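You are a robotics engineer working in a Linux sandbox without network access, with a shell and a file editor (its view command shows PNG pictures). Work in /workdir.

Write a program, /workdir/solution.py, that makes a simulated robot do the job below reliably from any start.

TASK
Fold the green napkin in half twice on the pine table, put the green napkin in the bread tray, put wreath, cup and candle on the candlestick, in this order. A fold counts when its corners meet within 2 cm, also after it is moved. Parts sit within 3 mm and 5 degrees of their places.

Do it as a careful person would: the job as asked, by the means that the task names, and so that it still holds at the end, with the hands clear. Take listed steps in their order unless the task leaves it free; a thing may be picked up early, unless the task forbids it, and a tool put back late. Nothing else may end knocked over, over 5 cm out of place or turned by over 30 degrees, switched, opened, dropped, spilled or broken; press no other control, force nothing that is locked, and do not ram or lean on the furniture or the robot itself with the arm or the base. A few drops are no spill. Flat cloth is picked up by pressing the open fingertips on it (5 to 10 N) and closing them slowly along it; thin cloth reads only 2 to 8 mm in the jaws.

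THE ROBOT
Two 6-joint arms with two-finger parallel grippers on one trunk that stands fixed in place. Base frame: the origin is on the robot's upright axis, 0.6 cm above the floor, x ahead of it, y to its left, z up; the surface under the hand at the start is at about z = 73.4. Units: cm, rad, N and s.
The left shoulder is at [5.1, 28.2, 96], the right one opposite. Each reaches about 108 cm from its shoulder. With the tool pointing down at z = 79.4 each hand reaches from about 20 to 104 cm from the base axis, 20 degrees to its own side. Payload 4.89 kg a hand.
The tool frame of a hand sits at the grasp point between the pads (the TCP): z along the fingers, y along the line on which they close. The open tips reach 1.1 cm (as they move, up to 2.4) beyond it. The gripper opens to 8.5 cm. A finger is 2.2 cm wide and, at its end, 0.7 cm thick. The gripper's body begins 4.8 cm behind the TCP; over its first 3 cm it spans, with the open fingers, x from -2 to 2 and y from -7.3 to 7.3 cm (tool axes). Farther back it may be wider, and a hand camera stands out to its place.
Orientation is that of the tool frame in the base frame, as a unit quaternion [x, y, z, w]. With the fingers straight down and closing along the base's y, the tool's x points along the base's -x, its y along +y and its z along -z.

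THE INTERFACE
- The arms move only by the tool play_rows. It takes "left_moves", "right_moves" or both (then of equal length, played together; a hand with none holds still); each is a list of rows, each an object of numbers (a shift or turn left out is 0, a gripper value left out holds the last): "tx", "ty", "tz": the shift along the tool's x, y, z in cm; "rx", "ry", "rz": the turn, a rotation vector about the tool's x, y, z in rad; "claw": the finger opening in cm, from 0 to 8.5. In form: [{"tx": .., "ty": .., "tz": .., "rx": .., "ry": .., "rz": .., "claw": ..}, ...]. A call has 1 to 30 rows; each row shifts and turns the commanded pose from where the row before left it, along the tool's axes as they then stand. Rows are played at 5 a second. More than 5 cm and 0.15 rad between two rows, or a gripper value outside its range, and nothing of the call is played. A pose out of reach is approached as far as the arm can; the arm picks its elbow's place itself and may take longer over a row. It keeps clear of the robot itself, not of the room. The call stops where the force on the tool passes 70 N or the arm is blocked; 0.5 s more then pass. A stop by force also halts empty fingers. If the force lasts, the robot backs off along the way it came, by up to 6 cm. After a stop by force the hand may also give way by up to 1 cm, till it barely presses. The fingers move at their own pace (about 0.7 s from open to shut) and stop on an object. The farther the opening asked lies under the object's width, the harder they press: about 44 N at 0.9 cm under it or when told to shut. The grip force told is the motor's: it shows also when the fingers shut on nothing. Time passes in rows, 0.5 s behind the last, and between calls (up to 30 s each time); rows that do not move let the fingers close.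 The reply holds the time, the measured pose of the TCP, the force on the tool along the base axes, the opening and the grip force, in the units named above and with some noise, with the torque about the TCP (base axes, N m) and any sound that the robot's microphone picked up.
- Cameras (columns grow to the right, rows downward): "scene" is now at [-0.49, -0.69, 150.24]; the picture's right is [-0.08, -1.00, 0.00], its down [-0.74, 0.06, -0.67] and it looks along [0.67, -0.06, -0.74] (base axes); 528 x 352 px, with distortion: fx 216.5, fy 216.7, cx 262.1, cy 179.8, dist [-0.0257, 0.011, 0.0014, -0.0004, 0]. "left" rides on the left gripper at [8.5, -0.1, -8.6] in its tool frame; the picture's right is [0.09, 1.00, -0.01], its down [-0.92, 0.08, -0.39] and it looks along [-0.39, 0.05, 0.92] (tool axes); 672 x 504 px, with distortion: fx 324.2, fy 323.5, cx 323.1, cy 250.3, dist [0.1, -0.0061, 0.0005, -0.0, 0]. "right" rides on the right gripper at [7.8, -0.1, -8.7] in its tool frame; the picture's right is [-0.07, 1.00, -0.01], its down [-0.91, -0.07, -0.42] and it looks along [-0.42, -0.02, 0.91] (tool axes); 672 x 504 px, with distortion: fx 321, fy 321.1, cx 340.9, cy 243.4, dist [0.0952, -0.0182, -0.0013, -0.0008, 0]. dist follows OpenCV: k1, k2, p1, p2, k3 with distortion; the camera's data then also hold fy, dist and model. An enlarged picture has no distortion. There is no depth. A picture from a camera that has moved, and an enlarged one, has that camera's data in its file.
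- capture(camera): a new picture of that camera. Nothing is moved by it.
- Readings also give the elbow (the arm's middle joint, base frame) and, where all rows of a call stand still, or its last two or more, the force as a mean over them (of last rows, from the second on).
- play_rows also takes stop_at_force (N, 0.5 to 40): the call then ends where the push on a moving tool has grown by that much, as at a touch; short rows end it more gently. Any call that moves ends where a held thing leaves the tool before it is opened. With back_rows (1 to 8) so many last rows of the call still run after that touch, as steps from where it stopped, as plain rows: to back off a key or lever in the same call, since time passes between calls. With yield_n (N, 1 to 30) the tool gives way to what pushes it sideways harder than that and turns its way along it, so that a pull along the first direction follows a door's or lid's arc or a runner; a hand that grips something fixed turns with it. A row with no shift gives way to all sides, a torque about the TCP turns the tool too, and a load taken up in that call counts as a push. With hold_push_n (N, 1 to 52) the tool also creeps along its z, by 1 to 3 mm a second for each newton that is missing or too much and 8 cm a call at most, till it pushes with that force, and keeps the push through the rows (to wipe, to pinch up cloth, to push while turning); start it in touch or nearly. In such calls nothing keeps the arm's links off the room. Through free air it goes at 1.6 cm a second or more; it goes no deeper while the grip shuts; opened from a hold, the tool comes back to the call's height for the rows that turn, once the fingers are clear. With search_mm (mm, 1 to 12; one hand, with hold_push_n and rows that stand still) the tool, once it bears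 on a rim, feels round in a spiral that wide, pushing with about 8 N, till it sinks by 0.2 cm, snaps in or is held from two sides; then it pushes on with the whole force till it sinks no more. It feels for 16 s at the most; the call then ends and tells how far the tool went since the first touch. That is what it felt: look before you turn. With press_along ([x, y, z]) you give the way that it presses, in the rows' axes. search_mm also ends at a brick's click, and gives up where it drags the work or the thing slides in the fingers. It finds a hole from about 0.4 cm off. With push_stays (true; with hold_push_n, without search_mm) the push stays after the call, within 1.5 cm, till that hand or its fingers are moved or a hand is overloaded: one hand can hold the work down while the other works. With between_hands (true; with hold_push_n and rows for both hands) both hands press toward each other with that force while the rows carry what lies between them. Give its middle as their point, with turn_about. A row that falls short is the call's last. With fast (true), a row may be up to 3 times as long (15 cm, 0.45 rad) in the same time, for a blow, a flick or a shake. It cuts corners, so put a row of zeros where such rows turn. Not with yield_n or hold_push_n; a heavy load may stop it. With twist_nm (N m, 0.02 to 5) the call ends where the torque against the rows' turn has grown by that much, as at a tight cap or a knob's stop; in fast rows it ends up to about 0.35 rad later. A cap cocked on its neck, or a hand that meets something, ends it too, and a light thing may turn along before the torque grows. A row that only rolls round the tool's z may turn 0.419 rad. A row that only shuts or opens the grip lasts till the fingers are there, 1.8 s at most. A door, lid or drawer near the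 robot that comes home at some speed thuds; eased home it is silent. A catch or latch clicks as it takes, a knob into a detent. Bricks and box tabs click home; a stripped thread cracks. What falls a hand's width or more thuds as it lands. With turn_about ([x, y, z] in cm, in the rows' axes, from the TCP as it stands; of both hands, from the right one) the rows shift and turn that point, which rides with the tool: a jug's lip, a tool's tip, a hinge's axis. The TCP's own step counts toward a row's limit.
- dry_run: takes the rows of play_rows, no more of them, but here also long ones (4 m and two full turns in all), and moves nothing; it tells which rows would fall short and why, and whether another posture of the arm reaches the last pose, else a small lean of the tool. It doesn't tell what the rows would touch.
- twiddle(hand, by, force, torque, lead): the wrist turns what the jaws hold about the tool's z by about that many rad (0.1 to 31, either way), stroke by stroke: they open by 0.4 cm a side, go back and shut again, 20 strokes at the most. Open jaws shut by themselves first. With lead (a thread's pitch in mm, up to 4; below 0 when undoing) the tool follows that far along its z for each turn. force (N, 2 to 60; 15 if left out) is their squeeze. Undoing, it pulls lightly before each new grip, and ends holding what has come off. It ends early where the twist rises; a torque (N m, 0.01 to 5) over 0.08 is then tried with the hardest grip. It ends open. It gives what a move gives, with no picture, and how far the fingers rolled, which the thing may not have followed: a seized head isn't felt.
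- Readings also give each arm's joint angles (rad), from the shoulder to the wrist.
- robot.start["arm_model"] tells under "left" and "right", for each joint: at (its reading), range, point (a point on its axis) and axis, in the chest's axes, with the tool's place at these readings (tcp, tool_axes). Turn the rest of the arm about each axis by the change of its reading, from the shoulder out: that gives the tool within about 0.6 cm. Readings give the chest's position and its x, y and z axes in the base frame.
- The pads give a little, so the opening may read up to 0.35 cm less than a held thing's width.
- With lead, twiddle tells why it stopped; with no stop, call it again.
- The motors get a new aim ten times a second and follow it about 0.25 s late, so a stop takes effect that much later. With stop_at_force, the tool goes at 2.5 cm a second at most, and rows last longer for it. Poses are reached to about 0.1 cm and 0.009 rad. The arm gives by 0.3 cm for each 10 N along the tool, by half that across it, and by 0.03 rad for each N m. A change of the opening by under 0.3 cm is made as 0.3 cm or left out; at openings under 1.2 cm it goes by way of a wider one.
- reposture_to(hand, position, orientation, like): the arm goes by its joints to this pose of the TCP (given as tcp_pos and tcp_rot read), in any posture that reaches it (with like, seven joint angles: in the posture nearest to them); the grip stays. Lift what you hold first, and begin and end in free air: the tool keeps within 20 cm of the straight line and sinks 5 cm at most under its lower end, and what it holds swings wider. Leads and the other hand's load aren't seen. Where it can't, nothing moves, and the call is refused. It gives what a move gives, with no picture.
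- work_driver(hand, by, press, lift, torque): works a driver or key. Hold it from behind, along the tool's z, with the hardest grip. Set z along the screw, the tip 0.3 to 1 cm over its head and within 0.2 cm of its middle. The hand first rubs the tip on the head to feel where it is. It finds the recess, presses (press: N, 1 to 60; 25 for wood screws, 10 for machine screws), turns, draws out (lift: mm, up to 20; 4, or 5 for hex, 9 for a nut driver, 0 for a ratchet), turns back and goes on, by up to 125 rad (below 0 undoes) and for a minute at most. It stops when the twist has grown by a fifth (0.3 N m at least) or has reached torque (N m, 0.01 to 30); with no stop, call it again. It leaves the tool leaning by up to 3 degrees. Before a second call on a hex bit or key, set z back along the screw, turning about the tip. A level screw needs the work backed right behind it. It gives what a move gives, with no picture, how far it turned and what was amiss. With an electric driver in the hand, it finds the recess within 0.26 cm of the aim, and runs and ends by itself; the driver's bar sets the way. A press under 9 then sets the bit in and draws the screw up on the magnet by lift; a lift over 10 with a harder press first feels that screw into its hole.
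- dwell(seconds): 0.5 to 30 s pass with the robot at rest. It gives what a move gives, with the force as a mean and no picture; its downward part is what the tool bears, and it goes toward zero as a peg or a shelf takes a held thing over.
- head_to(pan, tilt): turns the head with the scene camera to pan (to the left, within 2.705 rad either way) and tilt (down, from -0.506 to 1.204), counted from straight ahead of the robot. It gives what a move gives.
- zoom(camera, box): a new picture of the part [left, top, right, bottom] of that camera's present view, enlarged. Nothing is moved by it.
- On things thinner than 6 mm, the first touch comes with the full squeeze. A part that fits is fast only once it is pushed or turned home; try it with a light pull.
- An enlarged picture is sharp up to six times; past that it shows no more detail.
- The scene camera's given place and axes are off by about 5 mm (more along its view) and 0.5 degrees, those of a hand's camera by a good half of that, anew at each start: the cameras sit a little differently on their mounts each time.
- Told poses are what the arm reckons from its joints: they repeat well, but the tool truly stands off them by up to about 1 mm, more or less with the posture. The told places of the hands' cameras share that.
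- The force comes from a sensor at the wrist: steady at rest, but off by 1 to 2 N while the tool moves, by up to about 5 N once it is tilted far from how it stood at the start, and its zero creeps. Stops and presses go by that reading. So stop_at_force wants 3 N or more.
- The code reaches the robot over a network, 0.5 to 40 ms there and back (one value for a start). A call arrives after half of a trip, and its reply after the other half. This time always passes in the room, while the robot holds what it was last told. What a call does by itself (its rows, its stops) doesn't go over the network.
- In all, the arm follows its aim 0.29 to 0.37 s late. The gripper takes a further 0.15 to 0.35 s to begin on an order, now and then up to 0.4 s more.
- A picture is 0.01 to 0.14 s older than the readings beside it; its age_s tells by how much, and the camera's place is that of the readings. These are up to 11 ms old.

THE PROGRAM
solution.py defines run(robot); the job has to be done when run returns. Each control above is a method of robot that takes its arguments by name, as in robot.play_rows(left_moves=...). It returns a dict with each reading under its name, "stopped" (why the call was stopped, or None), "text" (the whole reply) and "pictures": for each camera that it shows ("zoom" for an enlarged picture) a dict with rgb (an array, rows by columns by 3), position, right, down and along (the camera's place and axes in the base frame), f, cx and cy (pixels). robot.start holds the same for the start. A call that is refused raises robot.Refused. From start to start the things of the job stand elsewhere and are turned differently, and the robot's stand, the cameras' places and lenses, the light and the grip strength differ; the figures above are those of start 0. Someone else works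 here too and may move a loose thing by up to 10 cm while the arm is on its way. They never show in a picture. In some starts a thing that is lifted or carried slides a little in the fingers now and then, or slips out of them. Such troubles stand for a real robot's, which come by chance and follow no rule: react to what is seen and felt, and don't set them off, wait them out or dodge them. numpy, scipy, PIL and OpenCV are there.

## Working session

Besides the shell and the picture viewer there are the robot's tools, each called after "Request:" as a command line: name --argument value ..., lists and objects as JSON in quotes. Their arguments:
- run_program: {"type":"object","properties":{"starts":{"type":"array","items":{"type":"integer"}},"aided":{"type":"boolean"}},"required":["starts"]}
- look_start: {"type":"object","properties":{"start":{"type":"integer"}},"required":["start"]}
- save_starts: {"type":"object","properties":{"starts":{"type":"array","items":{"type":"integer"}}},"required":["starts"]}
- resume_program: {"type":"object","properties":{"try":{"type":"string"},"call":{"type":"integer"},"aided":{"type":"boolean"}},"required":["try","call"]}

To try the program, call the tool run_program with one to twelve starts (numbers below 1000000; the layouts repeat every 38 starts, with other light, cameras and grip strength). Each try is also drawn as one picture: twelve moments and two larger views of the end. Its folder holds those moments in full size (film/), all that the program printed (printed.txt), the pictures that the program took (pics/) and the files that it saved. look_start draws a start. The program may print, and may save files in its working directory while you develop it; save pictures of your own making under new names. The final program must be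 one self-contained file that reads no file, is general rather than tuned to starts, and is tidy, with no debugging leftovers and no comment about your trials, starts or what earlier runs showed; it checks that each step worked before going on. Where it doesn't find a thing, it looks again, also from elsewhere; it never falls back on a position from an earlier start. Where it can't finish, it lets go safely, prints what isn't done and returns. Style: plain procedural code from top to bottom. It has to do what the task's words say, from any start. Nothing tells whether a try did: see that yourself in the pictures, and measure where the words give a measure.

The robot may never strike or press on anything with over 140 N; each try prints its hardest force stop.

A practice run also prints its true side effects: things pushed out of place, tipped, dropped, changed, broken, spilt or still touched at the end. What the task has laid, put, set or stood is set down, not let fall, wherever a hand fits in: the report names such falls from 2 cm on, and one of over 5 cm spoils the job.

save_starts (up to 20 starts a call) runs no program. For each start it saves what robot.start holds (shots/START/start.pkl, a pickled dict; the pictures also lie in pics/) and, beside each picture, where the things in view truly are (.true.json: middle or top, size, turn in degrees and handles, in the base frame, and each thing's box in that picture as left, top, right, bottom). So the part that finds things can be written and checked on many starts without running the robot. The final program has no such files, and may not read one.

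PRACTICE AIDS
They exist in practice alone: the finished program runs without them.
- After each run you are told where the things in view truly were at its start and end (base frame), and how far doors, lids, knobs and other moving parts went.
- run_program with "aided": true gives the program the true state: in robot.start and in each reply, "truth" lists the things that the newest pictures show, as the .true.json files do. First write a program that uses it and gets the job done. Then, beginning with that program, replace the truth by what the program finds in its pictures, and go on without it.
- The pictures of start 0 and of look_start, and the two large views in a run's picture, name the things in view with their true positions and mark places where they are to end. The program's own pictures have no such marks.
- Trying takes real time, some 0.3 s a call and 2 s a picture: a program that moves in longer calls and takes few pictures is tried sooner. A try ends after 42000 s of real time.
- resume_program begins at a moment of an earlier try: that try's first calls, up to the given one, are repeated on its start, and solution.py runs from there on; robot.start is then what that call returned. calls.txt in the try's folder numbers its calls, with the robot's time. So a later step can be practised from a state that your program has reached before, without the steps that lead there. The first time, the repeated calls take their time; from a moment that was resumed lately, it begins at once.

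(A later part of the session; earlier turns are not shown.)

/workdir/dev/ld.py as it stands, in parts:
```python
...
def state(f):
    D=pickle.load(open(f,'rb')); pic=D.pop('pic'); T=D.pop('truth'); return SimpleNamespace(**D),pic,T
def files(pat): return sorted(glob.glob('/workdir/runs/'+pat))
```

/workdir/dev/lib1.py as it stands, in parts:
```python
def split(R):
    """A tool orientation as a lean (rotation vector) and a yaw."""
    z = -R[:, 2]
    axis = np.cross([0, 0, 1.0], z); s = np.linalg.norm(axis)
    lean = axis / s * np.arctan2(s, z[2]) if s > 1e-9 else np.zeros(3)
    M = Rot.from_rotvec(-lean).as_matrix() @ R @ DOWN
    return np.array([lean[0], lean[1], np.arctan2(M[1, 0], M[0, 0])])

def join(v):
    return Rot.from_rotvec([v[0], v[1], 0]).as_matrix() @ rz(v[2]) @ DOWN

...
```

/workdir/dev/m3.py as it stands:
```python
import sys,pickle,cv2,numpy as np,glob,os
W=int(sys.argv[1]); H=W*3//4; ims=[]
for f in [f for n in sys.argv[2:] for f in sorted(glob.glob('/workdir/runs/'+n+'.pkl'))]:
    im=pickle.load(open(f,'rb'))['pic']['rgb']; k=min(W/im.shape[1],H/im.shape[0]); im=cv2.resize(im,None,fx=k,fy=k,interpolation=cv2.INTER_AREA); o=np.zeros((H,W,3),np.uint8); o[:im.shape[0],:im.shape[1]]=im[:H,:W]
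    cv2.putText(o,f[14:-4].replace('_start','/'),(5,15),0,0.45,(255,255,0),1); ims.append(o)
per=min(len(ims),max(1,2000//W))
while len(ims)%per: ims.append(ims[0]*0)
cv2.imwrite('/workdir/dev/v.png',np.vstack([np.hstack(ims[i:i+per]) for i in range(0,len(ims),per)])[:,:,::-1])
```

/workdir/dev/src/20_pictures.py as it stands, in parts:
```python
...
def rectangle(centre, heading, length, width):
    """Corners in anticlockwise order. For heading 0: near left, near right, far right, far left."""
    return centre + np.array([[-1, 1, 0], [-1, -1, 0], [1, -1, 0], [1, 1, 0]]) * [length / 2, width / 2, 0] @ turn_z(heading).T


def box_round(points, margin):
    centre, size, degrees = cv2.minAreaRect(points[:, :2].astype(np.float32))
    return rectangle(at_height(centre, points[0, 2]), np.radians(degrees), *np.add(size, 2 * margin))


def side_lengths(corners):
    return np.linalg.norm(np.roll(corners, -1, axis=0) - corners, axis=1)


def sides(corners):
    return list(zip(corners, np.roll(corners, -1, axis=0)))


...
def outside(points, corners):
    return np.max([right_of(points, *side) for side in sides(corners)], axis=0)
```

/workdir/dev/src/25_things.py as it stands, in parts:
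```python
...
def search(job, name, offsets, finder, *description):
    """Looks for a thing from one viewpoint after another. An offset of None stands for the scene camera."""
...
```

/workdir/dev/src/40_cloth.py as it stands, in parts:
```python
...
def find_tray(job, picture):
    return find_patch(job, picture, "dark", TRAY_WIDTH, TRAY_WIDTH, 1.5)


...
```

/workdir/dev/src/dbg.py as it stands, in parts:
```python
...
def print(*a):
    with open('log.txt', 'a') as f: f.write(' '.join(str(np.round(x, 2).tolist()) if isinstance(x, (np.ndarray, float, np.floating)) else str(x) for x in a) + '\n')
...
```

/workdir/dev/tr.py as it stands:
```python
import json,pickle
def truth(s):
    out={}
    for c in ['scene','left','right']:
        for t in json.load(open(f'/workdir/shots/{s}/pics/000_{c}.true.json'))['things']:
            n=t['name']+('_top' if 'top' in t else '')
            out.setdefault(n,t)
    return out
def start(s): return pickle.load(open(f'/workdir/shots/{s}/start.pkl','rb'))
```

Request:
run_program --starts '[1,2,6,9,11,12,15,17,20,24,25,27]' --aided true

```text
start 1: the program ran to its end; ended at 140 s after 157 calls; force stops 0; side effects: none; picture: runs/030_start1/film.png
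truly, at the start (base frame, cm): green napkin middle [61.0, -8.6, 73.7], its own corners [[42.1, 12.4, 73.7], [39.9, -27.5, 73.7], [79.9, -29.7, 73.7], [82.1, 10.3, 73.7]], 100% lying open; pine table top [70.7, -57.9, 73.7], turned -179.0 degrees; bread tray top [61.2, -45.1, 74.3], turned -93.0 degrees; brass candlestick middle [86.4, 24.8, 78.4], turned 29.0 degrees; leaf wreath middle [55.1, 27.6, 74.5], turned 87.0 degrees; drip cup middle [59.6, 18.5, 74.5], turned -94.0 degrees; red candle middle [43.2, 25.6, 75.0], turned -42.0 degrees; bread tray middle [61.2, -45.1, 74.9], turned -93.0 degrees; candle rest middle [42.6, 25.4, 74.2], turned -63.0 degrees
truly, at the end (base frame, cm): green napkin middle [57.6, -4.6, 74.0], its own corners [[65.3, 4.7, 74.0], [67.0, 4.7, 73.8], [67.4, 5.5, 73.7], [65.7, 5.1, 74.0]], 27% lying open; pine table top [70.7, -57.9, 73.7], turned -179.0 degrees; bread tray top [61.2, -45.1, 74.3], turned -93.0 degrees; brass candlestick middle [86.4, 24.8, 78.4], turned 29.0 degrees; leaf wreath middle [55.1, 27.6, 74.5], turned 87.0 degrees; drip cup middle [59.6, 18.5, 74.5], turned -94.0 degrees; red candle middle [43.2, 25.6, 75.0], turned -42.0 degrees

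start 2: the program ran to its end; ended at 135 s after 145 calls; force stops 0; side effects: none; picture: runs/030_start2/film.png
truly, at the start (base frame, cm): green napkin middle [56.6, -6.2, 74.6], its own corners [[37.3, 14.5, 74.6], [35.9, -25.5, 74.6], [75.9, -26.9, 74.6], [77.3, 13.1, 74.6]], 100% lying open; pine table top [68.8, -56.2, 74.6], turned 180.0 degrees; bread tray top [60.9, -41.1, 75.2], turned -98.0 degrees; brass candlestick middle [78.9, 25.1, 79.4], turned 0.0 degrees; leaf wreath middle [50.8, 29.5, 75.3], turned 59.0 degrees; drip cup middle [65.1, 21.8, 75.3], turned -69.0 degrees; red candle middle [40.9, 24.0, 76.0], turned 95.0 degrees; bread tray middle [60.9, -41.1, 75.9], turned -98.0 degrees; candle rest middle [40.9, 24.4, 75.1], turned -85.0 degrees; door lever middle [106.4, 55.4, 102.6], turned to -0.0 degrees (shut 0.0, open 40.0)
truly, at the end (base frame, cm): green napkin middle [57.2, -4.3, 74.8], its own corners [[66.2, 4.1, 74.7], [66.5, 4.8, 74.6], [67.2, 5.1, 74.6], [66.3, 5.1, 74.6]], 27% lying open; pine table top [68.8, -56.2, 74.6], turned 180.0 degrees; bread tray top [60.9, -41.1, 75.2], turned -98.0 degrees; brass candlestick middle [78.9, 25.1, 79.4], turned 0.0 degrees; leaf wreath middle [50.8, 29.5, 75.3], turned 59.0 degrees; drip cup middle [65.1, 21.8, 75.3], turned -69.0 degrees; red candle middle [40.9, 24.0, 76.0], turned 95.0 degrees
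truly, parts that move: door lever turns from 0 (shut) to 40 (open) degrees: -0 at the start, -0 to -0 on the way, -0 at the end

start 6: the program ran to its end; ended at 136 s after 145 calls; force stops 0; side effects: none; picture: runs/030_start6/film.png
truly, at the start (base frame, cm): green napkin middle [60.6, -7.3, 73.0], its own corners [[38.7, 10.6, 73.0], [42.6, -29.2, 73.0], [82.4, -25.3, 73.0], [78.5, 14.6, 73.0]], 100% lying open; pine table top [75.7, -55.2, 73.0], turned -176.0 degrees; bread tray top [57.3, -42.1, 73.6], turned -84.0 degrees; brass candlestick middle [73.0, 27.8, 78.0], turned -36.0 degrees; leaf wreath middle [53.9, 27.6, 73.8], turned -117.0 degrees; drip cup middle [52.2, 18.4, 73.8], turned 0.0 degrees; red candle middle [43.9, 23.0, 74.5], turned 23.0 degrees; candle rest middle [43.6, 23.8, 73.6], turned -67.0 degrees; bread tray middle [57.3, -42.1, 74.2], turned -84.0 degrees
truly, at the end (base frame, cm): green napkin middle [59.2, 0.4, 73.3], its own corners [[68.4, 9.9, 73.3], [67.9, 9.8, 73.1], [68.2, 10.2, 73.0], [68.3, 10.2, 73.3]], 26% lying open; pine table top [75.7, -55.2, 73.0], turned -176.0 degrees; bread tray top [57.3, -42.1, 73.6], turned -84.0 degrees; brass candlestick middle [73.0, 27.8, 78.0], turned -36.0 degrees; leaf wreath middle [53.9, 27.6, 73.8], turned -117.0 degrees; drip cup middle [52.2, 18.4, 73.8], turned 0.0 degrees; red candle middle [43.9, 23.0, 74.5], turned 23.0 degrees

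start 9: the program ran to its end; ended at 133 s after 147 calls; force stops 0; side effects: none; picture: runs/030_start9/film.png
truly, at the start (base frame, cm): green napkin middle [59.6, 4.9, 74.7], its own corners [[39.3, 24.5, 74.7], [40.0, -15.4, 74.7], [80.0, -14.7, 74.7], [79.3, 25.3, 74.7]], 100% lying open; pine table top [67.2, -43.9, 74.7], turned -179.0 degrees; bread tray top [50.0, -32.1, 75.3], turned -93.0 degrees; brass candlestick middle [76.0, 36.7, 79.6], turned -103.0 degrees; leaf wreath middle [57.9, 42.6, 75.5], turned -82.0 degrees; drip cup middle [57.1, 32.0, 75.5], turned 77.0 degrees; red candle middle [43.5, 38.2, 76.1], turned -163.0 degrees; candle rest middle [43.3, 38.6, 75.2], turned -73.0 degrees; bread tray middle [50.0, -32.1, 75.9], turned -93.0 degrees
truly, at the end (base frame, cm): green napkin middle [53.9, 9.1, 74.9], its own corners [[63.0, 18.4, 74.8], [63.5, 17.6, 74.8], [64.0, 18.3, 74.7], [63.3, 18.5, 74.9]], 26% lying open; pine table top [67.2, -43.9, 74.7], turned -179.0 degrees; bread tray top [50.0, -32.1, 75.3], turned -93.0 degrees; brass candlestick middle [76.0, 36.7, 79.6], turned -103.0 degrees; leaf wreath middle [57.9, 42.6, 75.5], turned -82.0 degrees; drip cup middle [57.1, 32.0, 75.5], turned 77.0 degrees; red candle middle [43.5, 38.2, 76.1], turned -163.0 degrees; bread tray middle [50.0, -32.1, 75.9], turned -93.0 degrees

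start 11: the program ran to its end; ended at 214 s after 267 calls; force stops 0; side effects: none; picture: runs/030_start11/film.png
truly, at the start (base frame, cm): green napkin middle [57.2, -4.5, 73.6], its own corners [[37.5, 15.8, 73.6], [36.9, -24.2, 73.6], [76.7, -24.8, 74.1], [77.5, 15.2, 73.6]], 100% lying open; pine table top [68.6, -53.3, 73.6], turned -177.0 degrees; bread tray top [65.1, -40.2, 74.2], turned -77.0 degrees; brass candlestick middle [70.5, 27.7, 78.4], turned 99.0 degrees; leaf wreath middle [47.0, 27.6, 74.4], turned -167.0 degrees; drip cup middle [60.9, 24.7, 74.4], turned -110.0 degrees; red candle middle [35.4, 27.8, 75.0], turned -164.0 degrees; bread tray middle [65.1, -40.2, 74.9], turned -77.0 degrees; candle rest middle [35.3, 28.1, 74.1], turned -74.0 degrees; door lever middle [99.9, 60.2, 101.7], turned to -0.0 degrees (shut 0.0, open 40.0)
truly, at the end (base frame, cm): green napkin middle [53.9, -0.7, 73.8], its own corners [[35.0, 16.2, 74.9], [40.4, -20.5, 73.6], [67.6, -20.1, 73.9], [70.4, 17.5, 73.6]], 73% lying open; pine table top [68.6, -53.3, 73.6], turned -177.0 degrees; bread tray top [62.0, -37.9, 74.2], turned -64.0 degrees; brass candlestick middle [70.5, 27.7, 78.4], turned 99.0 degrees; leaf wreath middle [47.0, 27.6, 74.4], turned -167.0 degrees; drip cup middle [60.9, 24.7, 74.4], turned -110.0 degrees; red candle middle [35.4, 27.8, 75.0], turned -164.0 degrees
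truly, parts that move: door lever turns from 0 (shut) to 40 (open) degrees: -0 at the start, -0 to -0 on the way, -0 at the end

start 12: the program ran to its end; ended at 138 s after 146 calls; force stops 0; side effects: none; picture: runs/030_start12/film.png
truly, at the start (base frame, cm): green napkin middle [64.5, 8.7, 74.3], its own corners [[45.0, 29.2, 74.3], [44.1, -10.8, 74.3], [84.1, -11.8, 74.3], [85.0, 28.2, 74.3]], 100% lying open; pine table top [74.9, -43.9, 74.3], turned 179.0 degrees; bread tray top [68.5, -30.4, 74.9], turned -90.0 degrees; brass candlestick middle [88.9, 40.5, 79.0], turned 21.0 degrees; leaf wreath middle [61.1, 34.8, 75.0], turned 1.0 degrees; drip cup middle [74.9, 42.2, 75.0], turned 166.0 degrees; red candle middle [51.1, 36.0, 75.6], turned -171.0 degrees; candle rest middle [51.0, 36.3, 74.8], turned -80.0 degrees; bread tray middle [68.5, -30.4, 75.6], turned -90.0 degrees
truly, at the end (base frame, cm): green napkin middle [63.4, 5.0, 74.6], its own corners [[73.3, 13.9, 74.3], [71.5, 13.6, 74.3], [72.6, 14.3, 74.3], [73.3, 14.0, 74.7]], 26% lying open; pine table top [74.9, -43.9, 74.3], turned 179.0 degrees; bread tray top [68.5, -30.4, 74.9], turned -90.0 degrees; brass candlestick middle [88.9, 40.5, 79.0], turned 21.0 degrees; leaf wreath middle [61.1, 34.8, 75.0], turned 1.0 degrees; drip cup middle [74.9, 42.2, 75.0], turned 166.0 degrees; red candle middle [51.1, 36.0, 75.6], turned -171.0 degrees

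start 15: the program ran to its end; ended at 130 s after 136 calls; force stops 0; side effects: none; picture: runs/030_start15/film.png
truly, at the start (base frame, cm): green napkin middle [65.1, -1.2, 74.7], its own corners [[46.1, 19.8, 74.7], [44.2, -20.2, 74.7], [84.1, -22.1, 74.7], [86.1, 17.8, 74.7]], 100% lying open; pine table top [71.5, -50.3, 74.7], turned 178.0 degrees; bread tray top [67.1, -37.3, 75.3], turned -85.0 degrees; brass candlestick middle [78.3, 38.3, 79.6], turned 20.0 degrees; leaf wreath middle [61.3, 36.7, 75.5], turned 84.0 degrees; drip cup middle [62.8, 27.4, 75.5], turned 175.0 degrees; red candle middle [47.7, 33.1, 76.0], turned -11.0 degrees; candle rest middle [49.0, 33.3, 75.2], turned -155.0 degrees; bread tray middle [67.1, -37.3, 76.0], turned -85.0 degrees
truly, at the end (base frame, cm): green napkin middle [61.8, 0.6, 75.0], its own corners [[69.5, 9.9, 74.8], [70.4, 10.7, 74.8], [70.9, 10.7, 74.7], [69.8, 10.2, 75.0]], 25% lying open; pine table top [71.5, -50.3, 74.7], turned 178.0 degrees; bread tray top [67.1, -37.3, 75.3], turned -85.0 degrees; brass candlestick middle [78.3, 38.3, 79.6], turned 20.0 degrees; leaf wreath middle [61.3, 36.7, 75.5], turned 84.0 degrees; drip cup middle [62.8, 27.4, 75.5], turned 175.0 degrees; red candle middle [47.7, 33.1, 76.0], turned -11.0 degrees

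start 17: the program ran to its end; ended at 138 s after 138 calls; force stops 0; side effects: none; picture: runs/030_start17/film.png
truly, at the start (base frame, cm): green napkin middle [62.5, -3.6, 73.3], its own corners [[45.0, 18.6, 73.3], [40.3, -21.1, 73.3], [80.0, -25.8, 73.3], [84.7, 13.9, 73.3]], 100% lying open; pine table top [69.0, -55.2, 73.3], turned 174.0 degrees; bread tray top [54.7, -40.1, 73.9], turned -94.0 degrees; brass candlestick middle [90.5, 23.3, 77.9], turned -46.0 degrees; leaf wreath middle [76.5, 22.8, 74.0], turned 99.0 degrees; drip cup middle [61.7, 25.3, 74.0], turned -22.0 degrees; red candle middle [48.1, 27.9, 74.6], turned 170.0 degrees; candle rest middle [48.2, 28.3, 73.8], turned -100.0 degrees; bread tray middle [54.7, -40.1, 74.5], turned -94.0 degrees
truly, at the end (base frame, cm): green napkin middle [61.7, -1.9, 73.5], its own corners [[71.2, 6.7, 73.3], [72.1, 6.3, 73.3], [72.4, 6.6, 73.3], [71.6, 6.8, 73.5]], 25% lying open; pine table top [69.0, -55.2, 73.3], turned 174.0 degrees; bread tray top [54.7, -40.1, 73.9], turned -94.0 degrees; brass candlestick middle [90.5, 23.3, 77.9], turned -46.0 degrees; leaf wreath middle [76.5, 22.8, 74.0], turned 99.0 degrees; drip cup middle [61.7, 25.3, 74.0], turned -22.0 degrees; red candle middle [48.1, 27.9, 74.6], turned 170.0 degrees

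start 20: the program ran to its end; ended at 136 s after 155 calls; force stops 0; side effects: none; picture: runs/030_start20/film.png
truly, at the start (base frame, cm): green napkin middle [58.7, 8.0, 74.1], its own corners [[38.6, 28.0, 74.1], [38.7, -12.0, 74.1], [78.7, -11.9, 74.1], [78.6, 28.1, 74.1]], 100% lying open; pine table top [68.1, -42.3, 74.1], turned -178.0 degrees; bread tray top [49.5, -30.5, 74.7], turned -92.0 degrees; brass candlestick middle [83.6, 38.7, 79.0], turned -178.0 degrees; leaf wreath middle [48.1, 45.8, 74.9], turned 19.0 degrees; drip cup middle [65.1, 32.8, 74.9], turned 147.0 degrees; red candle middle [38.6, 41.5, 75.5], turned 92.0 degrees; candle rest middle [38.6, 41.9, 74.6], turned -88.0 degrees; bread tray middle [49.5, -30.5, 75.4], turned -92.0 degrees
truly, at the end (base frame, cm): green napkin middle [53.5, 7.9, 74.4], its own corners [[62.5, 17.5, 74.1], [61.6, 17.3, 74.1], [62.1, 17.8, 74.1], [63.1, 17.5, 74.1]], 25% lying open; pine table top [68.1, -42.3, 74.1], turned -178.0 degrees; bread tray top [49.5, -30.5, 74.7], turned -92.0 degrees; brass candlestick middle [83.6, 38.7, 79.0], turned -178.0 degrees; leaf wreath middle [48.1, 45.8, 74.9], turned 19.0 degrees; drip cup middle [65.1, 32.8, 74.9], turned 147.0 degrees; red candle middle [38.6, 41.5, 75.5], turned 92.0 degrees; bread tray middle [49.5, -30.5, 75.4], turned -92.0 degrees

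start 24: the program ran to its end; ended at 139 s after 143 calls; force stops 0; side effects: none; picture: runs/030_start24/film.png
truly, at the start (base frame, cm): green napkin middle [59.3, 2.8, 73.3], its own corners [[36.2, 19.1, 73.3], [43.0, -20.3, 73.3], [82.4, -13.5, 73.3], [75.6, 25.9, 73.3]], 100% lying open; pine table top [68.6, -46.6, 73.2], turned -175.0 degrees; bread tray top [64.5, -31.5, 73.9], turned -84.0 degrees; brass candlestick middle [80.9, 39.6, 77.9], turned 63.0 degrees; leaf wreath middle [41.8, 30.0, 74.0], turned -166.0 degrees; drip cup middle [59.0, 33.1, 74.0], turned -58.0 degrees; red candle middle [33.6, 34.7, 74.6], turned 88.0 degrees; bread tray middle [64.5, -31.5, 74.5], turned -84.0 degrees; candle rest middle [33.6, 35.1, 73.8], turned -92.0 degrees
truly, at the end (base frame, cm): green napkin middle [52.4, 3.6, 73.5], its own corners [[59.6, 13.6, 73.3], [61.1, 13.4, 73.3], [61.5, 14.3, 73.3], [59.8, 13.8, 73.6]], 26% lying open; pine table top [68.6, -46.6, 73.2], turned -175.0 degrees; bread tray top [64.5, -31.5, 73.9], turned -84.0 degrees; brass candlestick middle [80.9, 39.6, 77.9], turned 63.0 degrees; leaf wreath middle [41.8, 30.0, 74.0], turned -166.0 degrees; drip cup middle [59.0, 33.1, 74.0], turned -58.0 degrees; red candle middle [33.6, 34.7, 74.6], turned 88.0 degrees

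start 25: the program ran to its end; ended at 139 s after 141 calls; force stops 0; side effects: none; picture: runs/030_start25/film.png
truly, at the start (base frame, cm): green napkin middle [60.9, 0.0, 74.3], its own corners [[40.6, 19.7, 74.3], [41.3, -20.3, 74.3], [81.3, -19.7, 74.3], [80.6, 20.3, 74.3]], 100% lying open; pine table top [67.6, -48.6, 74.3], turned 180.0 degrees; bread tray top [52.1, -35.5, 74.8], turned -98.0 degrees; brass candlestick middle [79.1, 32.4, 79.0], turned 26.0 degrees; leaf wreath middle [53.8, 33.9, 75.0], turned 95.0 degrees; drip cup middle [67.6, 29.0, 75.0], turned 72.0 degrees; red candle middle [38.7, 33.2, 75.6], turned 87.0 degrees; bread tray middle [52.1, -35.5, 75.4], turned -98.0 degrees; candle rest middle [38.9, 34.3, 74.8], turned -132.0 degrees
truly, at the end (base frame, cm): green napkin middle [55.2, 3.0, 74.5], its own corners [[63.4, 12.8, 74.4], [64.4, 12.4, 74.3], [64.6, 13.2, 74.3], [63.6, 12.6, 74.4]], 26% lying open; pine table top [67.6, -48.6, 74.3], turned 180.0 degrees; bread tray top [52.1, -35.5, 74.8], turned -98.0 degrees; brass candlestick middle [79.1, 32.4, 79.0], turned 26.0 degrees; leaf wreath middle [53.8, 33.9, 75.0], turned 95.0 degrees; drip cup middle [67.6, 29.0, 75.0], turned 72.0 degrees; red candle middle [38.7, 33.2, 75.6], turned 87.0 degrees

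start 27: the program ran to its end; ended at 136 s after 141 calls; force stops 0; side effects: none; picture: runs/030_start27/film.png
truly, at the start (base frame, cm): green napkin middle [61.3, -5.6, 74.1], its own corners [[44.1, 16.9, 74.1], [38.9, -22.8, 74.1], [78.6, -28.0, 74.1], [83.7, 11.7, 74.1]], 100% lying open; pine table top [63.4, -56.2, 74.0], turned 174.0 degrees; bread tray top [59.0, -41.9, 74.6], turned -107.0 degrees; brass candlestick middle [77.8, 24.6, 79.0], turned -59.0 degrees; leaf wreath middle [56.4, 29.4, 74.8], turned 4.0 degrees; drip cup middle [61.4, 18.7, 74.8], turned -102.0 degrees; red candle middle [43.8, 26.2, 75.4], turned -115.0 degrees; candle rest middle [44.3, 25.5, 74.6], turned -164.0 degrees; bread tray middle [59.0, -41.9, 75.2], turned -107.0 degrees
truly, at the end (base frame, cm): green napkin middle [55.0, -2.6, 74.3], its own corners [[65.9, 6.2, 74.1], [63.4, 6.0, 74.1], [63.9, 6.3, 74.1], [66.1, 6.1, 74.3]], 27% lying open; pine table top [63.4, -56.2, 74.0], turned 174.0 degrees; bread tray top [59.0, -41.9, 74.6], turned -107.0 degrees; brass candlestick middle [77.8, 24.6, 79.0], turned -59.0 degrees; leaf wreath middle [56.4, 29.4, 74.8], turned 4.0 degrees; drip cup middle [61.4, 18.7, 74.8], turned -102.0 degrees; red candle middle [43.8, 26.2, 75.4], turned -115.0 degrees
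```

```bash
cd /workdir/dev; cat > fs.py <<'E'
import sys,glob,re,numpy as np
for d in sorted(glob.glob('/workdir/runs/'+sys.argv[1]+'*')):
    L=open(d+'/log.txt').read().split('\n'); o=[d.split('/')[-1],' '.join(re.findall(r"'aim': (\S+?)[,}]",L[0]))]
    for l in L:
        if l.startswith('  grip left') or l.startswith('  grip right'): o.append(('\n   ' if 'left' in l else '')+'d%s s%s t%s'%tuple(l.split()[3:6]))
        if 'hem ahead' in l: o.append('m'+l.split()[-1])
        if 'FOLD' in l and '|' in l:
            C=np.array([list(map(float,c.split(','))) for c in l.split()[3:7]]); mx=float(re.search(r'max (\S+)',l)[1])
            f=lambda v:','.join('%.1f'%x for x in v)
            o.append('[%s %s]'%(f(C[0]-C[3]),f(C[1]-C[2])) if mx>20 else '[%s max %.1f]'%(f((C[0]+C[3]-C[1]-C[2])/2),mx))
        if 'Stopped' in l: o.append(l[:70])
    print(*o)
E
python3 fs.py 030; grep -h "pat" /workdir/runs/030_start{1,2,6}/log.txt; head -30 /workdir/runs/030_start11/log.txt | cut -c1-190
```

```text
030_start1 -1.2 -1.6 
   d1.94 s0.0 t-0.7 d1.68 s0.4 t-0.7 m-0.47 m-0.42 [-0.7,-0.5,0.3 -0.6,0.6,0.1] [-0.7,-0.5,0.3 -0.5,0.6,0.1] 
   d2.2 s-0.15 t-0.7 d2.3 s-0.15 t-0.7 m0.81 m0.8 [-1.8,-0.3,0.8 max 2.4] [-1.7,-0.2,0.2 max 2.3]
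030_start11 -1.2 -0.8 
   d1.8 s0.1 t-0.7 d2.75 s0.3 t-0.7 
   d2.9 s0.1 t-0.6 d1.12 s0.3 t-0.7 
   d2.48 s0.1 t-0.6 d1.55 s0.2 t-0.7 [-35.4,0.7,1.3 -27.1,1.1,-0.3] Stopped because the napkin's corners do not meet. Not done: the first 
030_start12 -0.6 0.6 
   d1.97 s0.2 t-0.7 d2.08 s0.0 t-0.6 m-0.35 m0.26 [-0.3,-0.4,0.0 -0.7,1.2,0.0] [-0.3,-0.4,0.0 -0.6,1.2,0.0] 
   d2.01 s-0.15 t-0.6 d2.09 s-0.15 t-0.5 m-0.99 m-1.29 [1.1,-0.3,1.5 max 2.3] [1.3,-0.0,0.2 max 1.9]
030_start15 0.6 -1.6 
   d2.03 s0.0 t-0.7 d2.19 s0.0 t-0.7 m-0.1 m-0.78 [-0.5,-0.3,0.6 -0.3,0.7,0.1] [-0.5,-0.3,0.6 -0.3,0.7,0.1] 
   d2.22 s-0.15 t-0.7 d2.18 s-0.15 t-0.7 m-0.47 m0.67 [-1.0,-0.7,0.2 max 1.6] [-1.0,-0.7,0.2 max 1.6]
030_start17 1.2 -0.8 
   d2.12 s0.0 t-0.6 d1.71 s0.0 t-0.7 m-0.27 m-0.47 [-0.1,-0.5,0.6 -0.2,0.4,0.0] [-0.1,-0.5,0.0 -0.2,0.4,0.0] 
   d2.23 s-0.15 t-0.6 d2.36 s-0.15 t-0.7 m-0.46 m-0.18 [-0.9,0.2,0.1 max 1.2] [-0.9,0.2,0.1 max 1.2]
030_start2 -0.6 -0.8 
   d1.9 s0.0 t-0.6 d2.18 s0.3 t-0.7 m0.93 m0.46 [-1.3,-0.1,0.0 0.0,1.3,0.0] [-1.4,0.1,0.0 0.0,1.3,0.0] 
   d1.91 s-0.15 t-0.7 d1.98 s-0.15 t-0.7 m1.12 m0.38 [-0.6,-0.4,0.2 max 1.4] [-0.6,-0.4,0.1 max 1.4]
030_start20 -1.2 0.6 
   d1.64 s0.4 t-0.7 d1.99 s0.0 t-0.7 m-0.39 m0.39 [-0.1,-0.6,0.0 -0.3,0.5,0.0] [-0.1,-0.6,0.0 -0.3,0.5,0.0] 
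   d1.92 s0.05 t-0.7 d2.21 s-0.15 t-0.7 m-1.59 m-1.61 [1.0,-0.2,0.8 max 1.7] [1.0,-0.1,0.0 max 1.5]
030_start24 -0.6 -1.6 
   d1.76 s0.2 t-0.7 d2.06 s0.1 t-0.7 m-0.17 m-0.3 [-0.5,-0.3,0.3 -0.7,0.6,0.0] [-0.5,-0.3,0.3 -0.6,0.6,0.0] 
   d1.99 s-0.15 t-0.7 d2.18 s-0.15 t-0.7 m0.47 m0.96 [-1.6,-0.0,0.2 max 2.0] [-1.6,-0.0,0.2 max 2.0]
030_start25 0.6 -0.8 
   d1.77 s0.2 t-0.7 d1.58 s0.0 t-0.7 m-0.62 m-0.14 [-0.4,-0.5,0.4 -0.6,0.4,0.0] [-0.3,-0.5,0.4 -0.6,0.4,0.0] 
   d1.85 s-0.15 t-0.7 d2.21 s-0.15 t-0.7 m-0.35 m0.32 [-1.0,-0.1,0.1 max 1.3] [-1.0,-0.1,0.1 max 1.3]
030_start27 1.2 0.6 
   d1.68 s0.0 t-0.7 d1.96 s0.2 t-0.7 m-0.41 m-0.58 [-0.1,-0.4,0.0 -0.2,0.7,0.0] [-0.1,-0.4,0.0 -0.3,0.6,0.0] 
   d2.03 s-0.15 t-0.7 d2.23 s-0.15 t-0.7 m-3.45 m-3.01 [2.3,0.3,0.1 max 2.7] [2.3,0.3,0.1 max 2.7]
030_start6 0.6 0.6 
   d2.0 s0.0 t-0.7 d1.8 s0.3 t-0.7 m0.03 m-0.67 [-0.4,-0.5,0.3 -0.4,0.5,0.1] [-0.4,-0.5,0.2 -0.4,0.5,0.1] 
   d1.92 s-0.15 t-0.7 d1.95 s-0.15 t-0.7 m-0.54 m-1.76 [0.2,-0.0,0.2 max 0.6] [0.3,0.1,0.2 max 0.6]
030_start9 1.2 -1.6 
   d1.74 s0.3 t-0.7 d2.04 s0.0 t-0.7 m-0.74 m-0.56 [-0.2,-0.5,0.1 -0.7,0.5,0.1] [-0.2,-0.5,0.1 -0.7,0.5,0.1] 
   d2.02 s-0.05 t-0.7 d2.29 s-0.15 t-0.7 m0.31 m-0.95 [-0.6,0.6,0.1 max 1.0] [-0.6,0.5,0.1 max 1.0]
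  pat [[31.8, 11.5, 0.4], [32.1, -26.9, 0.6]] [2, 2]
  pat [[30.4, 2.9, 0.5], [30.6, -10.2, 0.6]] [1, 0]
  pat [[30.8, 13.2, 0.3], [30.3, -25.0, 0.7]] [1, 1]
  pat [[30.9, 3.8, 0.6], [31.1, -9.4, 0.6]] [0, 3]
  pat [[30.9, 8.8, 0.5], [31.9, -29.4, 0.7]] [-1, -1]
  pat [[31.1, 4.2, 0.5], [31.7, -9.0, 0.5]] [0, -1]
variant 11 {'aim': -1.2} {'aim': -0.8}
  survey True [-0.0, 0.02, 0.0] -0.27
calib 767 0.04 [40.01, 39.96, 39.89, 39.95] [[0.93, 1.03], [0.87, 0.87], [1.04, 1.03]]
t 25.5 ~slide 7.9,13.6 5.1,-26.3 44.8,-29.1 47.8,10.8 top 0.7 [[7.9, 13.6], [5.1, -26.3], [45.0, -29.1], [47.7, 10.8]] [112, 103, 99, 113]
t 41.6 ~slide 7.9,13.6 5.1,-26.3 44.8,-29.1 47.8,10.8 top 0.7 [[7.9, 13.6], [5.1, -26.3], [45.0, -29.1], [47.7, 10.9]] [86, 38, 34, 41]
  plan 0.07 -8.64 [0.0, 2.33] [0.0, 2.5] 3.84
t 48.0 ~slide -1.2,13.0 0.8,-26.0 38.0,-24.3 38.3,11.3 top 1.5 [[-1.8, 13.7], [-4.5, -24.7], [35.0, -27.5], [38.4, 11.9]] [0, 13, 31, 33]
  plan 0.04 1.0 [0.33, 0.33] [0.0, 0.5] 0.69
t 53.2 ~slide -0.9,12.7 2.1,-26.2 38.1,-24.5 38.8,11.8 top 1.5 [[-2.0, 13.1], [-2.8, -23.8], [36.2, -23.4], [38.8, 13.6]] [0, 33, 33, 34]
  plan -0.01 0.2 [0.0, 0.0] [0.0, 0.0] 0.0
t 58.3 ~slide -0.7,12.9 2.0,-26.1 38.1,-24.5 39.0,11.8 top 1.5 [[-1.7, 13.3], [-2.8, -23.7], [36.1, -23.4], [39.1, 13.0]] [0, 28, 35, 32]
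  plan 0.01 0.09 [0.0, 0.0] [0.0, 0.0] 0.0
t 63.5 ~slide -0.7,12.9 2.0,-26.1 38.1,-24.5 39.0,11.8 top 1.5 [[-1.7, 13.3], [-2.8, -23.9], [36.1, -23.3], [39.2, 13.0]] [0, 28, 34, 32]
t 63.5 at edge -0.7,12.9 2.0,-26.1 38.1,-24.5 39.0,11.8 top 1.5 4
  grip left 11.32 1.8 0.1 -0.7
  grip right -21.88 2.75 0.3 -0.7
t 75.2 ~closed -0.7,12.9 2.0,-26.1 38.1,-24.5 39.0,11.8 top 1.5 0.0 0.0
t 84.0 drawn back -0.7,12.9 2.0,-26.1 38.1,-24.5 39.0,11.8 top 1.5 [[-1.5, 13.7], [-3.1, -23.8], [36.1, -23.3], [39.2, 12.1]] [0, 69, 90, 85]
  plan 0.04 7.06 [0.0, 0.0] [0.0, 0.0] 0.0
t 97.9 drawn back 5.7,13.0 9.0,-26.0 38.0,-24.6 45.6,11.6 top 2.9 [[6.0, 14.0], [7.3, -24.3], [42.2, -22.0], [46.0, 12.1]] [87, 77, 100, 95]
t 97.9 ~slide 5.7,13.0 9.0,-26.0 38.0,-24.6 45.6,11.6 top 2.9 [[5.9, 14.1], [7.5, -24.4], [42.0, -21.8], [46.1, 12.0]] [87, 80, 103, 94]
t 102.3 ~slide 5.7,13.0 9.0,-26.0 38.0,-24.6 45.6,11.6 top 2.9 [[5.7, 13.6], [7.7, -24.9], [42.4, -21.5], [46.2, 12.7]] [83, 34, 31, 42]
  plan 0.02 -8.95 [0.0, 1.5] [0.0, 1.5] 1.56
t 108.7 ~slide -1.8,12.9 0.8,-25.8 36.2,-24.1 36.9,11.3 top 1.7 [[-3.1, 13.6], [-1.2, -24.9], [33.9, -21.8], [37.0, 12.2]] [0, 37, 36, 32]
  plan 0.03 -0.08 [0.33, 0.67] [0.0, 1.0] 1.42
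t 113.9 ~slide -2.0,12.9 1.1,-25.7 36.2,-24.1 36.8,11.8 top 1.6 [[-3.1, 13.6], [-0.9, -24.6], [34.2, -21.6], [37.0, 12.6]] [0, 38, 34, 32]
  plan 0.02 -0.18 [0.33, 0.67] [0.0, 1.0] 1.3
t 119.0 ~slide -1.8,13.1 1.1,-25.5 36.2,-24.1 37.1,11.8 top 1.6 [[-3.0, 13.8], [-0.9, -24.4], [34.3, -21.6], [37.1, 12.7]] [0, 38, 35, 34]
  plan 0.03 -0.28 [0.33, 0.5] [0.0, 1.0] 1.25
t 124.1 ~slide -1.7,13.0 0.8,-25.6 36.1,-24.1 36.7,11.6 top 1.6 [[-3.2, 13.6], [-1.3, -24.4], [34.0, -21.9], [36.8, 12.4]] [0, 36, 35, 33]
```

```bash
cd /workdir/dev && cat > t19.py <<'E'
exec(open('/workdir/dev/ld.py').read())
for s in sorted(map(int,os.listdir('/workdir/shots'))):
    T=tr.truth(s); n=T['green napkin']; C=np.array(n['own_corners'])
    if 'bread tray_top' not in T: continue
    t=T['bread tray_top']; R=rectangle(np.array(t['top']),np.radians(t['yaw']),29,29)
    N=box_round(C,0); hem=np.vstack([np.linspace(*side,200) for side in sides(N)])
    d=outside(hem,R).min()
    if d<1.5 or n['top_z']-C[:,2].min()>0.15: print(s,s%38,round(n['top_z']-C[:,2].min(),1),round(d,1),t.get('size'),T.get('bread tray',{}).get('size'))
E
python3 t19.py; ls /workdir/runs/030_start11 | sed -n '1,32p' | tr '\n' ' '; python3 m3.py 660 '030_start11/006*' '030_start11/008*' '030_start11/016*' '030_start11/026*' '030_start11/028*' '030_start11/038*'
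```

```text
0 0 0.0 -0.4 [25.0, 25.0] [26.2, 26.2, 2.7]
2 2 0.0 -1.1 [24.8, 24.8] [25.9, 25.9, 2.6]
4 4 0.0 -0.3 [26.9, 26.9] [28.1, 28.1, 2.5]
6 6 0.0 -0.3 [27.2, 27.2] [28.4, 28.4, 2.3]
7 7 0.0 0.1 [27.6, 27.6] [28.8, 28.8, 2.4]
11 11 0.6 -1.6 [25.7, 25.7] [26.9, 26.9, 2.6]
13 13 0.0 0.2 [26.4, 26.4] [27.6, 27.6, 2.4]
14 14 0.5 -0.3 [27.8, 27.8] [29.0, 29.0, 2.4]
15 15 0.0 -0.3 [27.3, 27.3] [28.5, 28.5, 2.6]
16 16 0.0 1.4 [26.0, 26.0] None
18 18 0.0 -0.1 [27.3, 27.3] [28.5, 28.5, 2.5]
21 21 0.0 0.8 [27.5, 27.5] [28.8, 28.8, 2.4]
24 24 0.0 -0.7 [25.5, 25.5] [26.6, 26.6, 2.6]
25 25 0.0 -1.0 [25.7, 25.7] [26.8, 26.8, 2.3]
26 26 0.0 1.4 [25.2, 25.2] [26.3, 26.3, 2.7]
27 27 0.0 -0.3 [25.0, 25.0] [26.1, 26.1, 2.3]
28 28 0.0 0.4 [26.5, 26.5] [27.6, 27.6, 2.5]
31 31 0.0 0.9 [28.2, 28.2] [29.4, 29.4, 2.3]
32 32 0.0 -0.6 [26.5, 26.5] [27.7, 27.7, 2.4]
33 33 0.0 1.2 [25.9, 25.9] [27.0, 27.0, 2.6]
34 34 0.0 -0.2 [26.8, 26.8] [28.0, 28.0, 2.5]
35 35 0.0 0.3 [28.6, 28.6] None
36 36 0.0 0.3 [26.9, 26.9] [28.1, 28.1, 2.5]
37 37 0.0 1.2 [25.4, 25.4] [26.6, 26.6, 2.6]
900003 11 0.6 -1.6 [25.7, 25.7] [26.9, 26.9, 2.6]
900005 13 0.0 0.2 [26.4, 26.4] [27.6, 27.6, 2.4]
900006 14 0.5 -0.3 [27.8, 27.8] [29.0, 29.0, 2.4]
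900007 15 0.0 -0.3 [27.3, 27.3] [28.5, 28.5, 2.6]
900008 16 0.0 1.5 [26.0, 26.0] [27.2, 27.2, 2.5]
900010 18 0.0 -0.1 [27.3, 27.3] [28.5, 28.5, 2.5]
900013 21 0.0 0.8 [27.5, 27.5] None
900016 24 0.0 -0.6 [25.5, 25.5] [26.6, 26.6, 2.6]
900017 25 0.0 -1.0 [25.7, 25.7] [26.8, 26.8, 2.3]
900018 26 0.0 1.4 [25.2, 25.2] [26.3, 26.3, 2.7]
900019 27 0.0 -0.3 [25.0, 25.0] [26.1, 26.1, 2.3]
900020 28 0.0 0.4 [26.5, 26.5] [27.6, 27.6, 2.5]
001_balance_colours_scene.pkl 002_balance_colours_left.pkl 003_balance_colours_right.pkl 004_find_open_napkin_scene.pkl 005_measure_napkin_left.pkl 006_measure_napkin_right.pkl 007_measure_napkin_left.pkl 008_measure_napkin_right.pkl 009_measure_napkin_left.pkl 010_measure_napkin_right.pkl 011_measure_napkin_left.pkl 012_measure_napkin_right.pkl 013_measure_napkin_left.pkl 014_measure_napkin_right.pkl 015_find_open_napkin_scene.pkl 016_measure_napkin_scene.pkl 017_survey_left.pkl 018_fold_scene.pkl 019_fold_scene.pkl 020_track_outline_scene.pkl 021_track_outline_left.pkl 022_track_outline_right.pkl 023_track_outline_scene.pkl 024_track_outline_left.pkl 025_track_outline_right.pkl 026_track_outline_scene.pkl 027_track_outline_left.pkl 028_track_outline_right.pkl 029_track_outline_scene.pkl 030_track_outline_left.pkl 031_track_outline_right.pkl 032_track_outline_scene.pkl 
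```

View /workdir/dev/v.png

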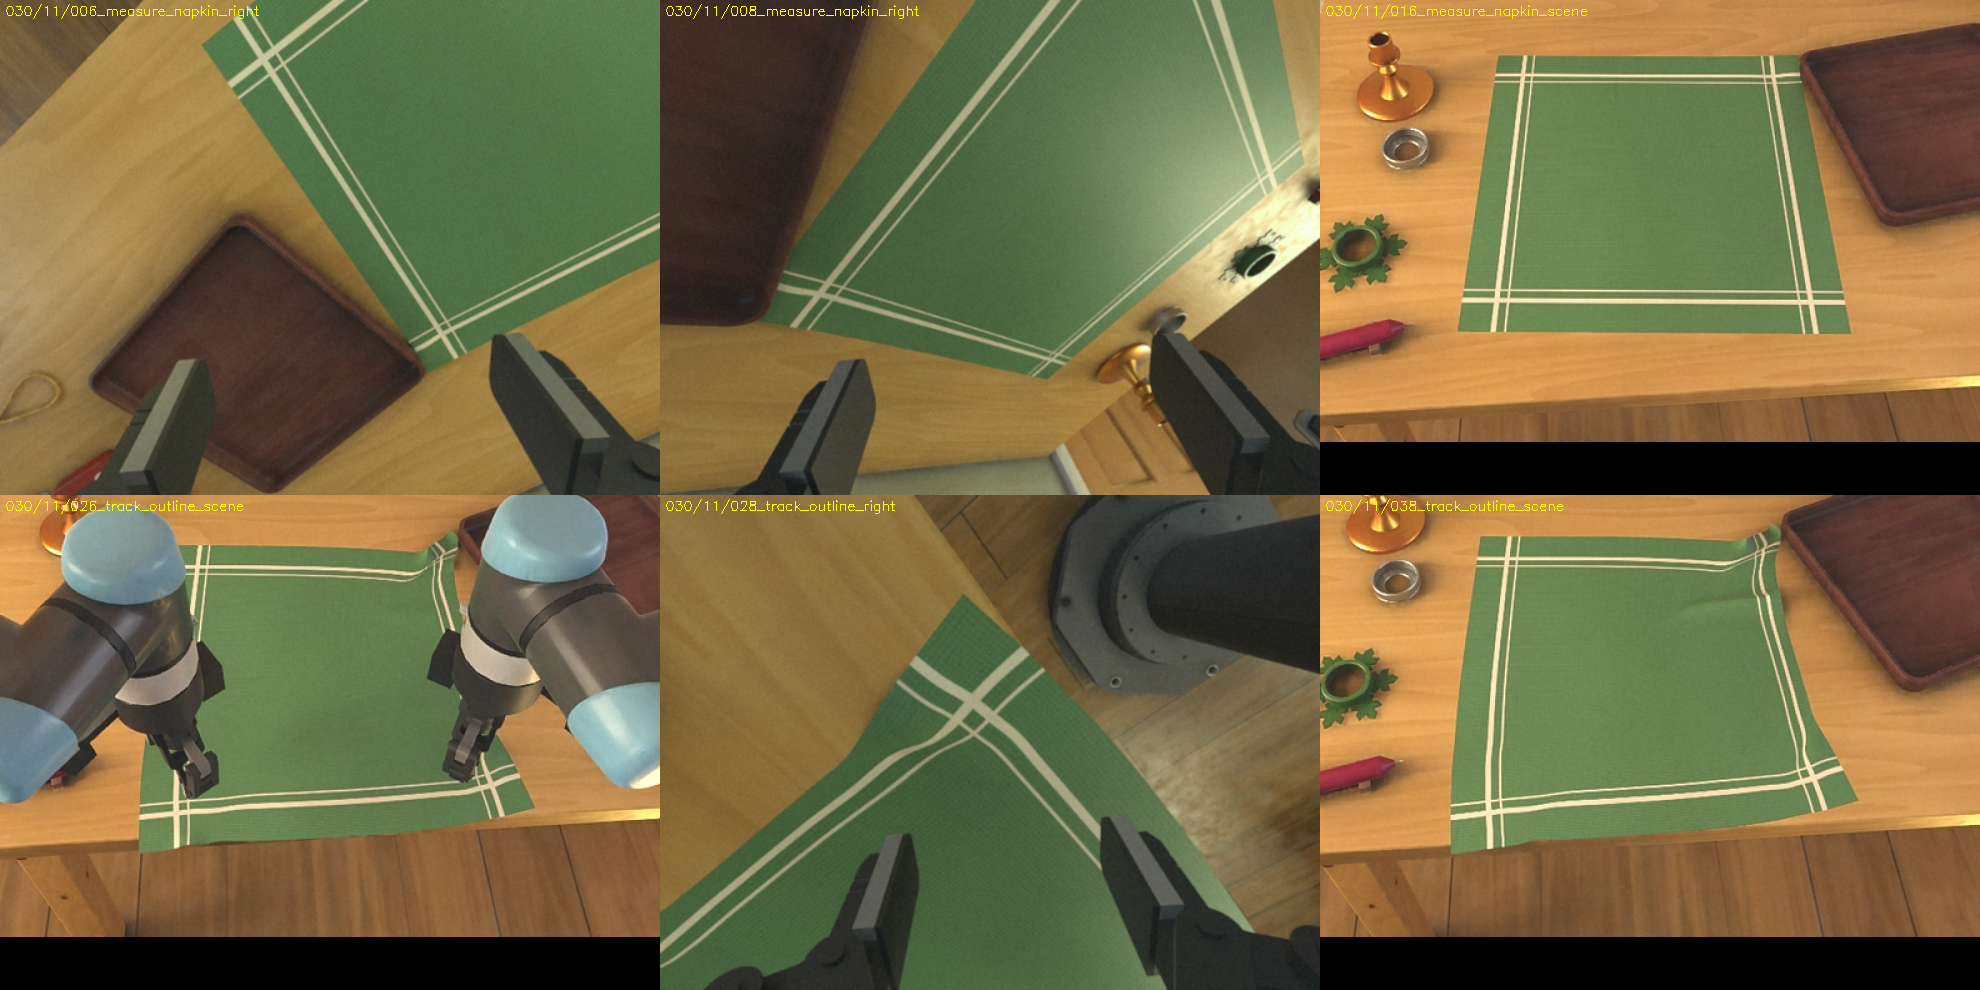

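```bash
cd /workdir/dev && cat > t20.py <<'E'
exec(open('/workdir/dev/ld.py').read())
for f in files('0[23][09]_*/018_fold_scene.pkl'):
    job,pic,T=state(f)
    if not hasattr(job,'gains'): continue
    tray=find_tray(job,pic); hem=np.vstack([np.linspace(*side,81) for side in sides(job.napkin)])
    t=T['bread tray']; R=(rectangle(np.array(t['centre']),np.radians(T['bread tray_top']['yaw']),*t['size'][:2])-job.origin)@job.axes
    if tray is None: print(f[14:26],None); continue
    print(f[14:26],'gap %.1f true %.1f'%(outside(hem,tray).min(),outside(hem,R).min()),hem[outside(hem,tray).argmin()][:2],hem[outside(hem,R).argmin()][:2],(tray.mean(0)-R.mean(0))[:2],side_lengths(tray)[:2]-t['size'][0])
E
python3 t20.py
```

```text
029_start0/0 gap 0.8 true 1.1 [  6.81 -21.58] [  6.81 -21.58] [ 0.08 -0.23] [0.76 1.7 ]
029_start14/ gap -0.5 true -0.3 [ 17.77 -14.43] [ 18.27 -14.41] [ 0.16 -0.27] [1.84 0.61]
029_start18/ gap 0.3 true 0.2 [  6.71 -18.17] [  6.71 -18.17] [ 0.23 -0.27] [1.24 0.46]
029_start22/ gap 3.8 true 3.4 [  9.06 -17.68] [  9.06 -17.68] [ 0.3  -0.44] [1.31 0.44]
029_start26/ gap 2.6 true 2.7 [ 37.9  -12.02] [ 36.9  -12.05] [ 0.22 -0.31] [0.78 1.87]
029_start3/0 gap 2.1 true 2.4 [ 38.54 -15.2 ] [ 37.54 -15.2 ] [ 0.19 -0.25] [0.99 1.68]
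029_start7/0 gap -0.1 true 0.2 [  5.48 -15.78] [ 33.98 -15.59] [0.18 0.02] [1.45 0.45]
029_start8/0 gap 2.7 true 3.0 [ 35.01 -21.99] [ 10.03 -21.92] [-0.02 -0.22] [1.05 0.55]
030_start1/0 gap 2.9 true 3.2 [ 10.9  -28.52] [ 43.27 -30.88] [-0.1  -0.15] [1.37 0.87]
030_start11/ gap -1.2 true -0.4 [ 42.99 -28.91] [ 42.49 -28.88] [0.28 0.03] [1.42 1.33]
030_start12/ gap 3.8 true 4.0 [ 43.52 -10.01] [ 43.52 -10.01] [ 0.19 -0.15] [0.71 1.84]
030_start15/ gap -0.5 true 0.1 [ 42.77 -19.12] [ 42.27 -19.11] [ 0.23 -0.03] [1.14 1.8 ]
030_start17/ gap 2.3 true 1.9 [ 35.91 -17.04] [ 34.91 -17.03] [ 0.01 -0.47] [0.25 1.12]
030_start2/0 gap 0.4 true 0.6 [ 15.23 -26.1 ] [ 15.73 -26.12] [ 0.5  -0.08] [1.87 0.88]
030_start20/ gap 3.9 true 3.8 [  6.65 -13.13] [  6.65 -13.13] [ 0.42 -0.24] [1.16 0.62]
030_start24/ gap 0.5 true 0.4 [ 17.65 -23.32] [ 18.64 -23.23] [ 0.23 -0.35] [0.67 1.45]
030_start25/ gap 0.0 true 0.1 [  8.68 -20.18] [  8.68 -20.18] [ 0.   -0.17] [1.25 0.36]
030_start27/ gap 0.9 true 1.1 [ 17.82 -19.06] [ 18.32 -19.08] [ 0.04 -0.21] [1.74 0.61]
030_start6/0 gap -0.2 true 0.1 [  3.97 -31.98] [ 31.44 -31.33] [0.24 0.07] [0.72 0.67]
030_start9/0 gap 2.7 true 3.0 [  8.15 -15.73] [  8.15 -15.73] [ 0.06 -0.28] [1.05 0.87]
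```

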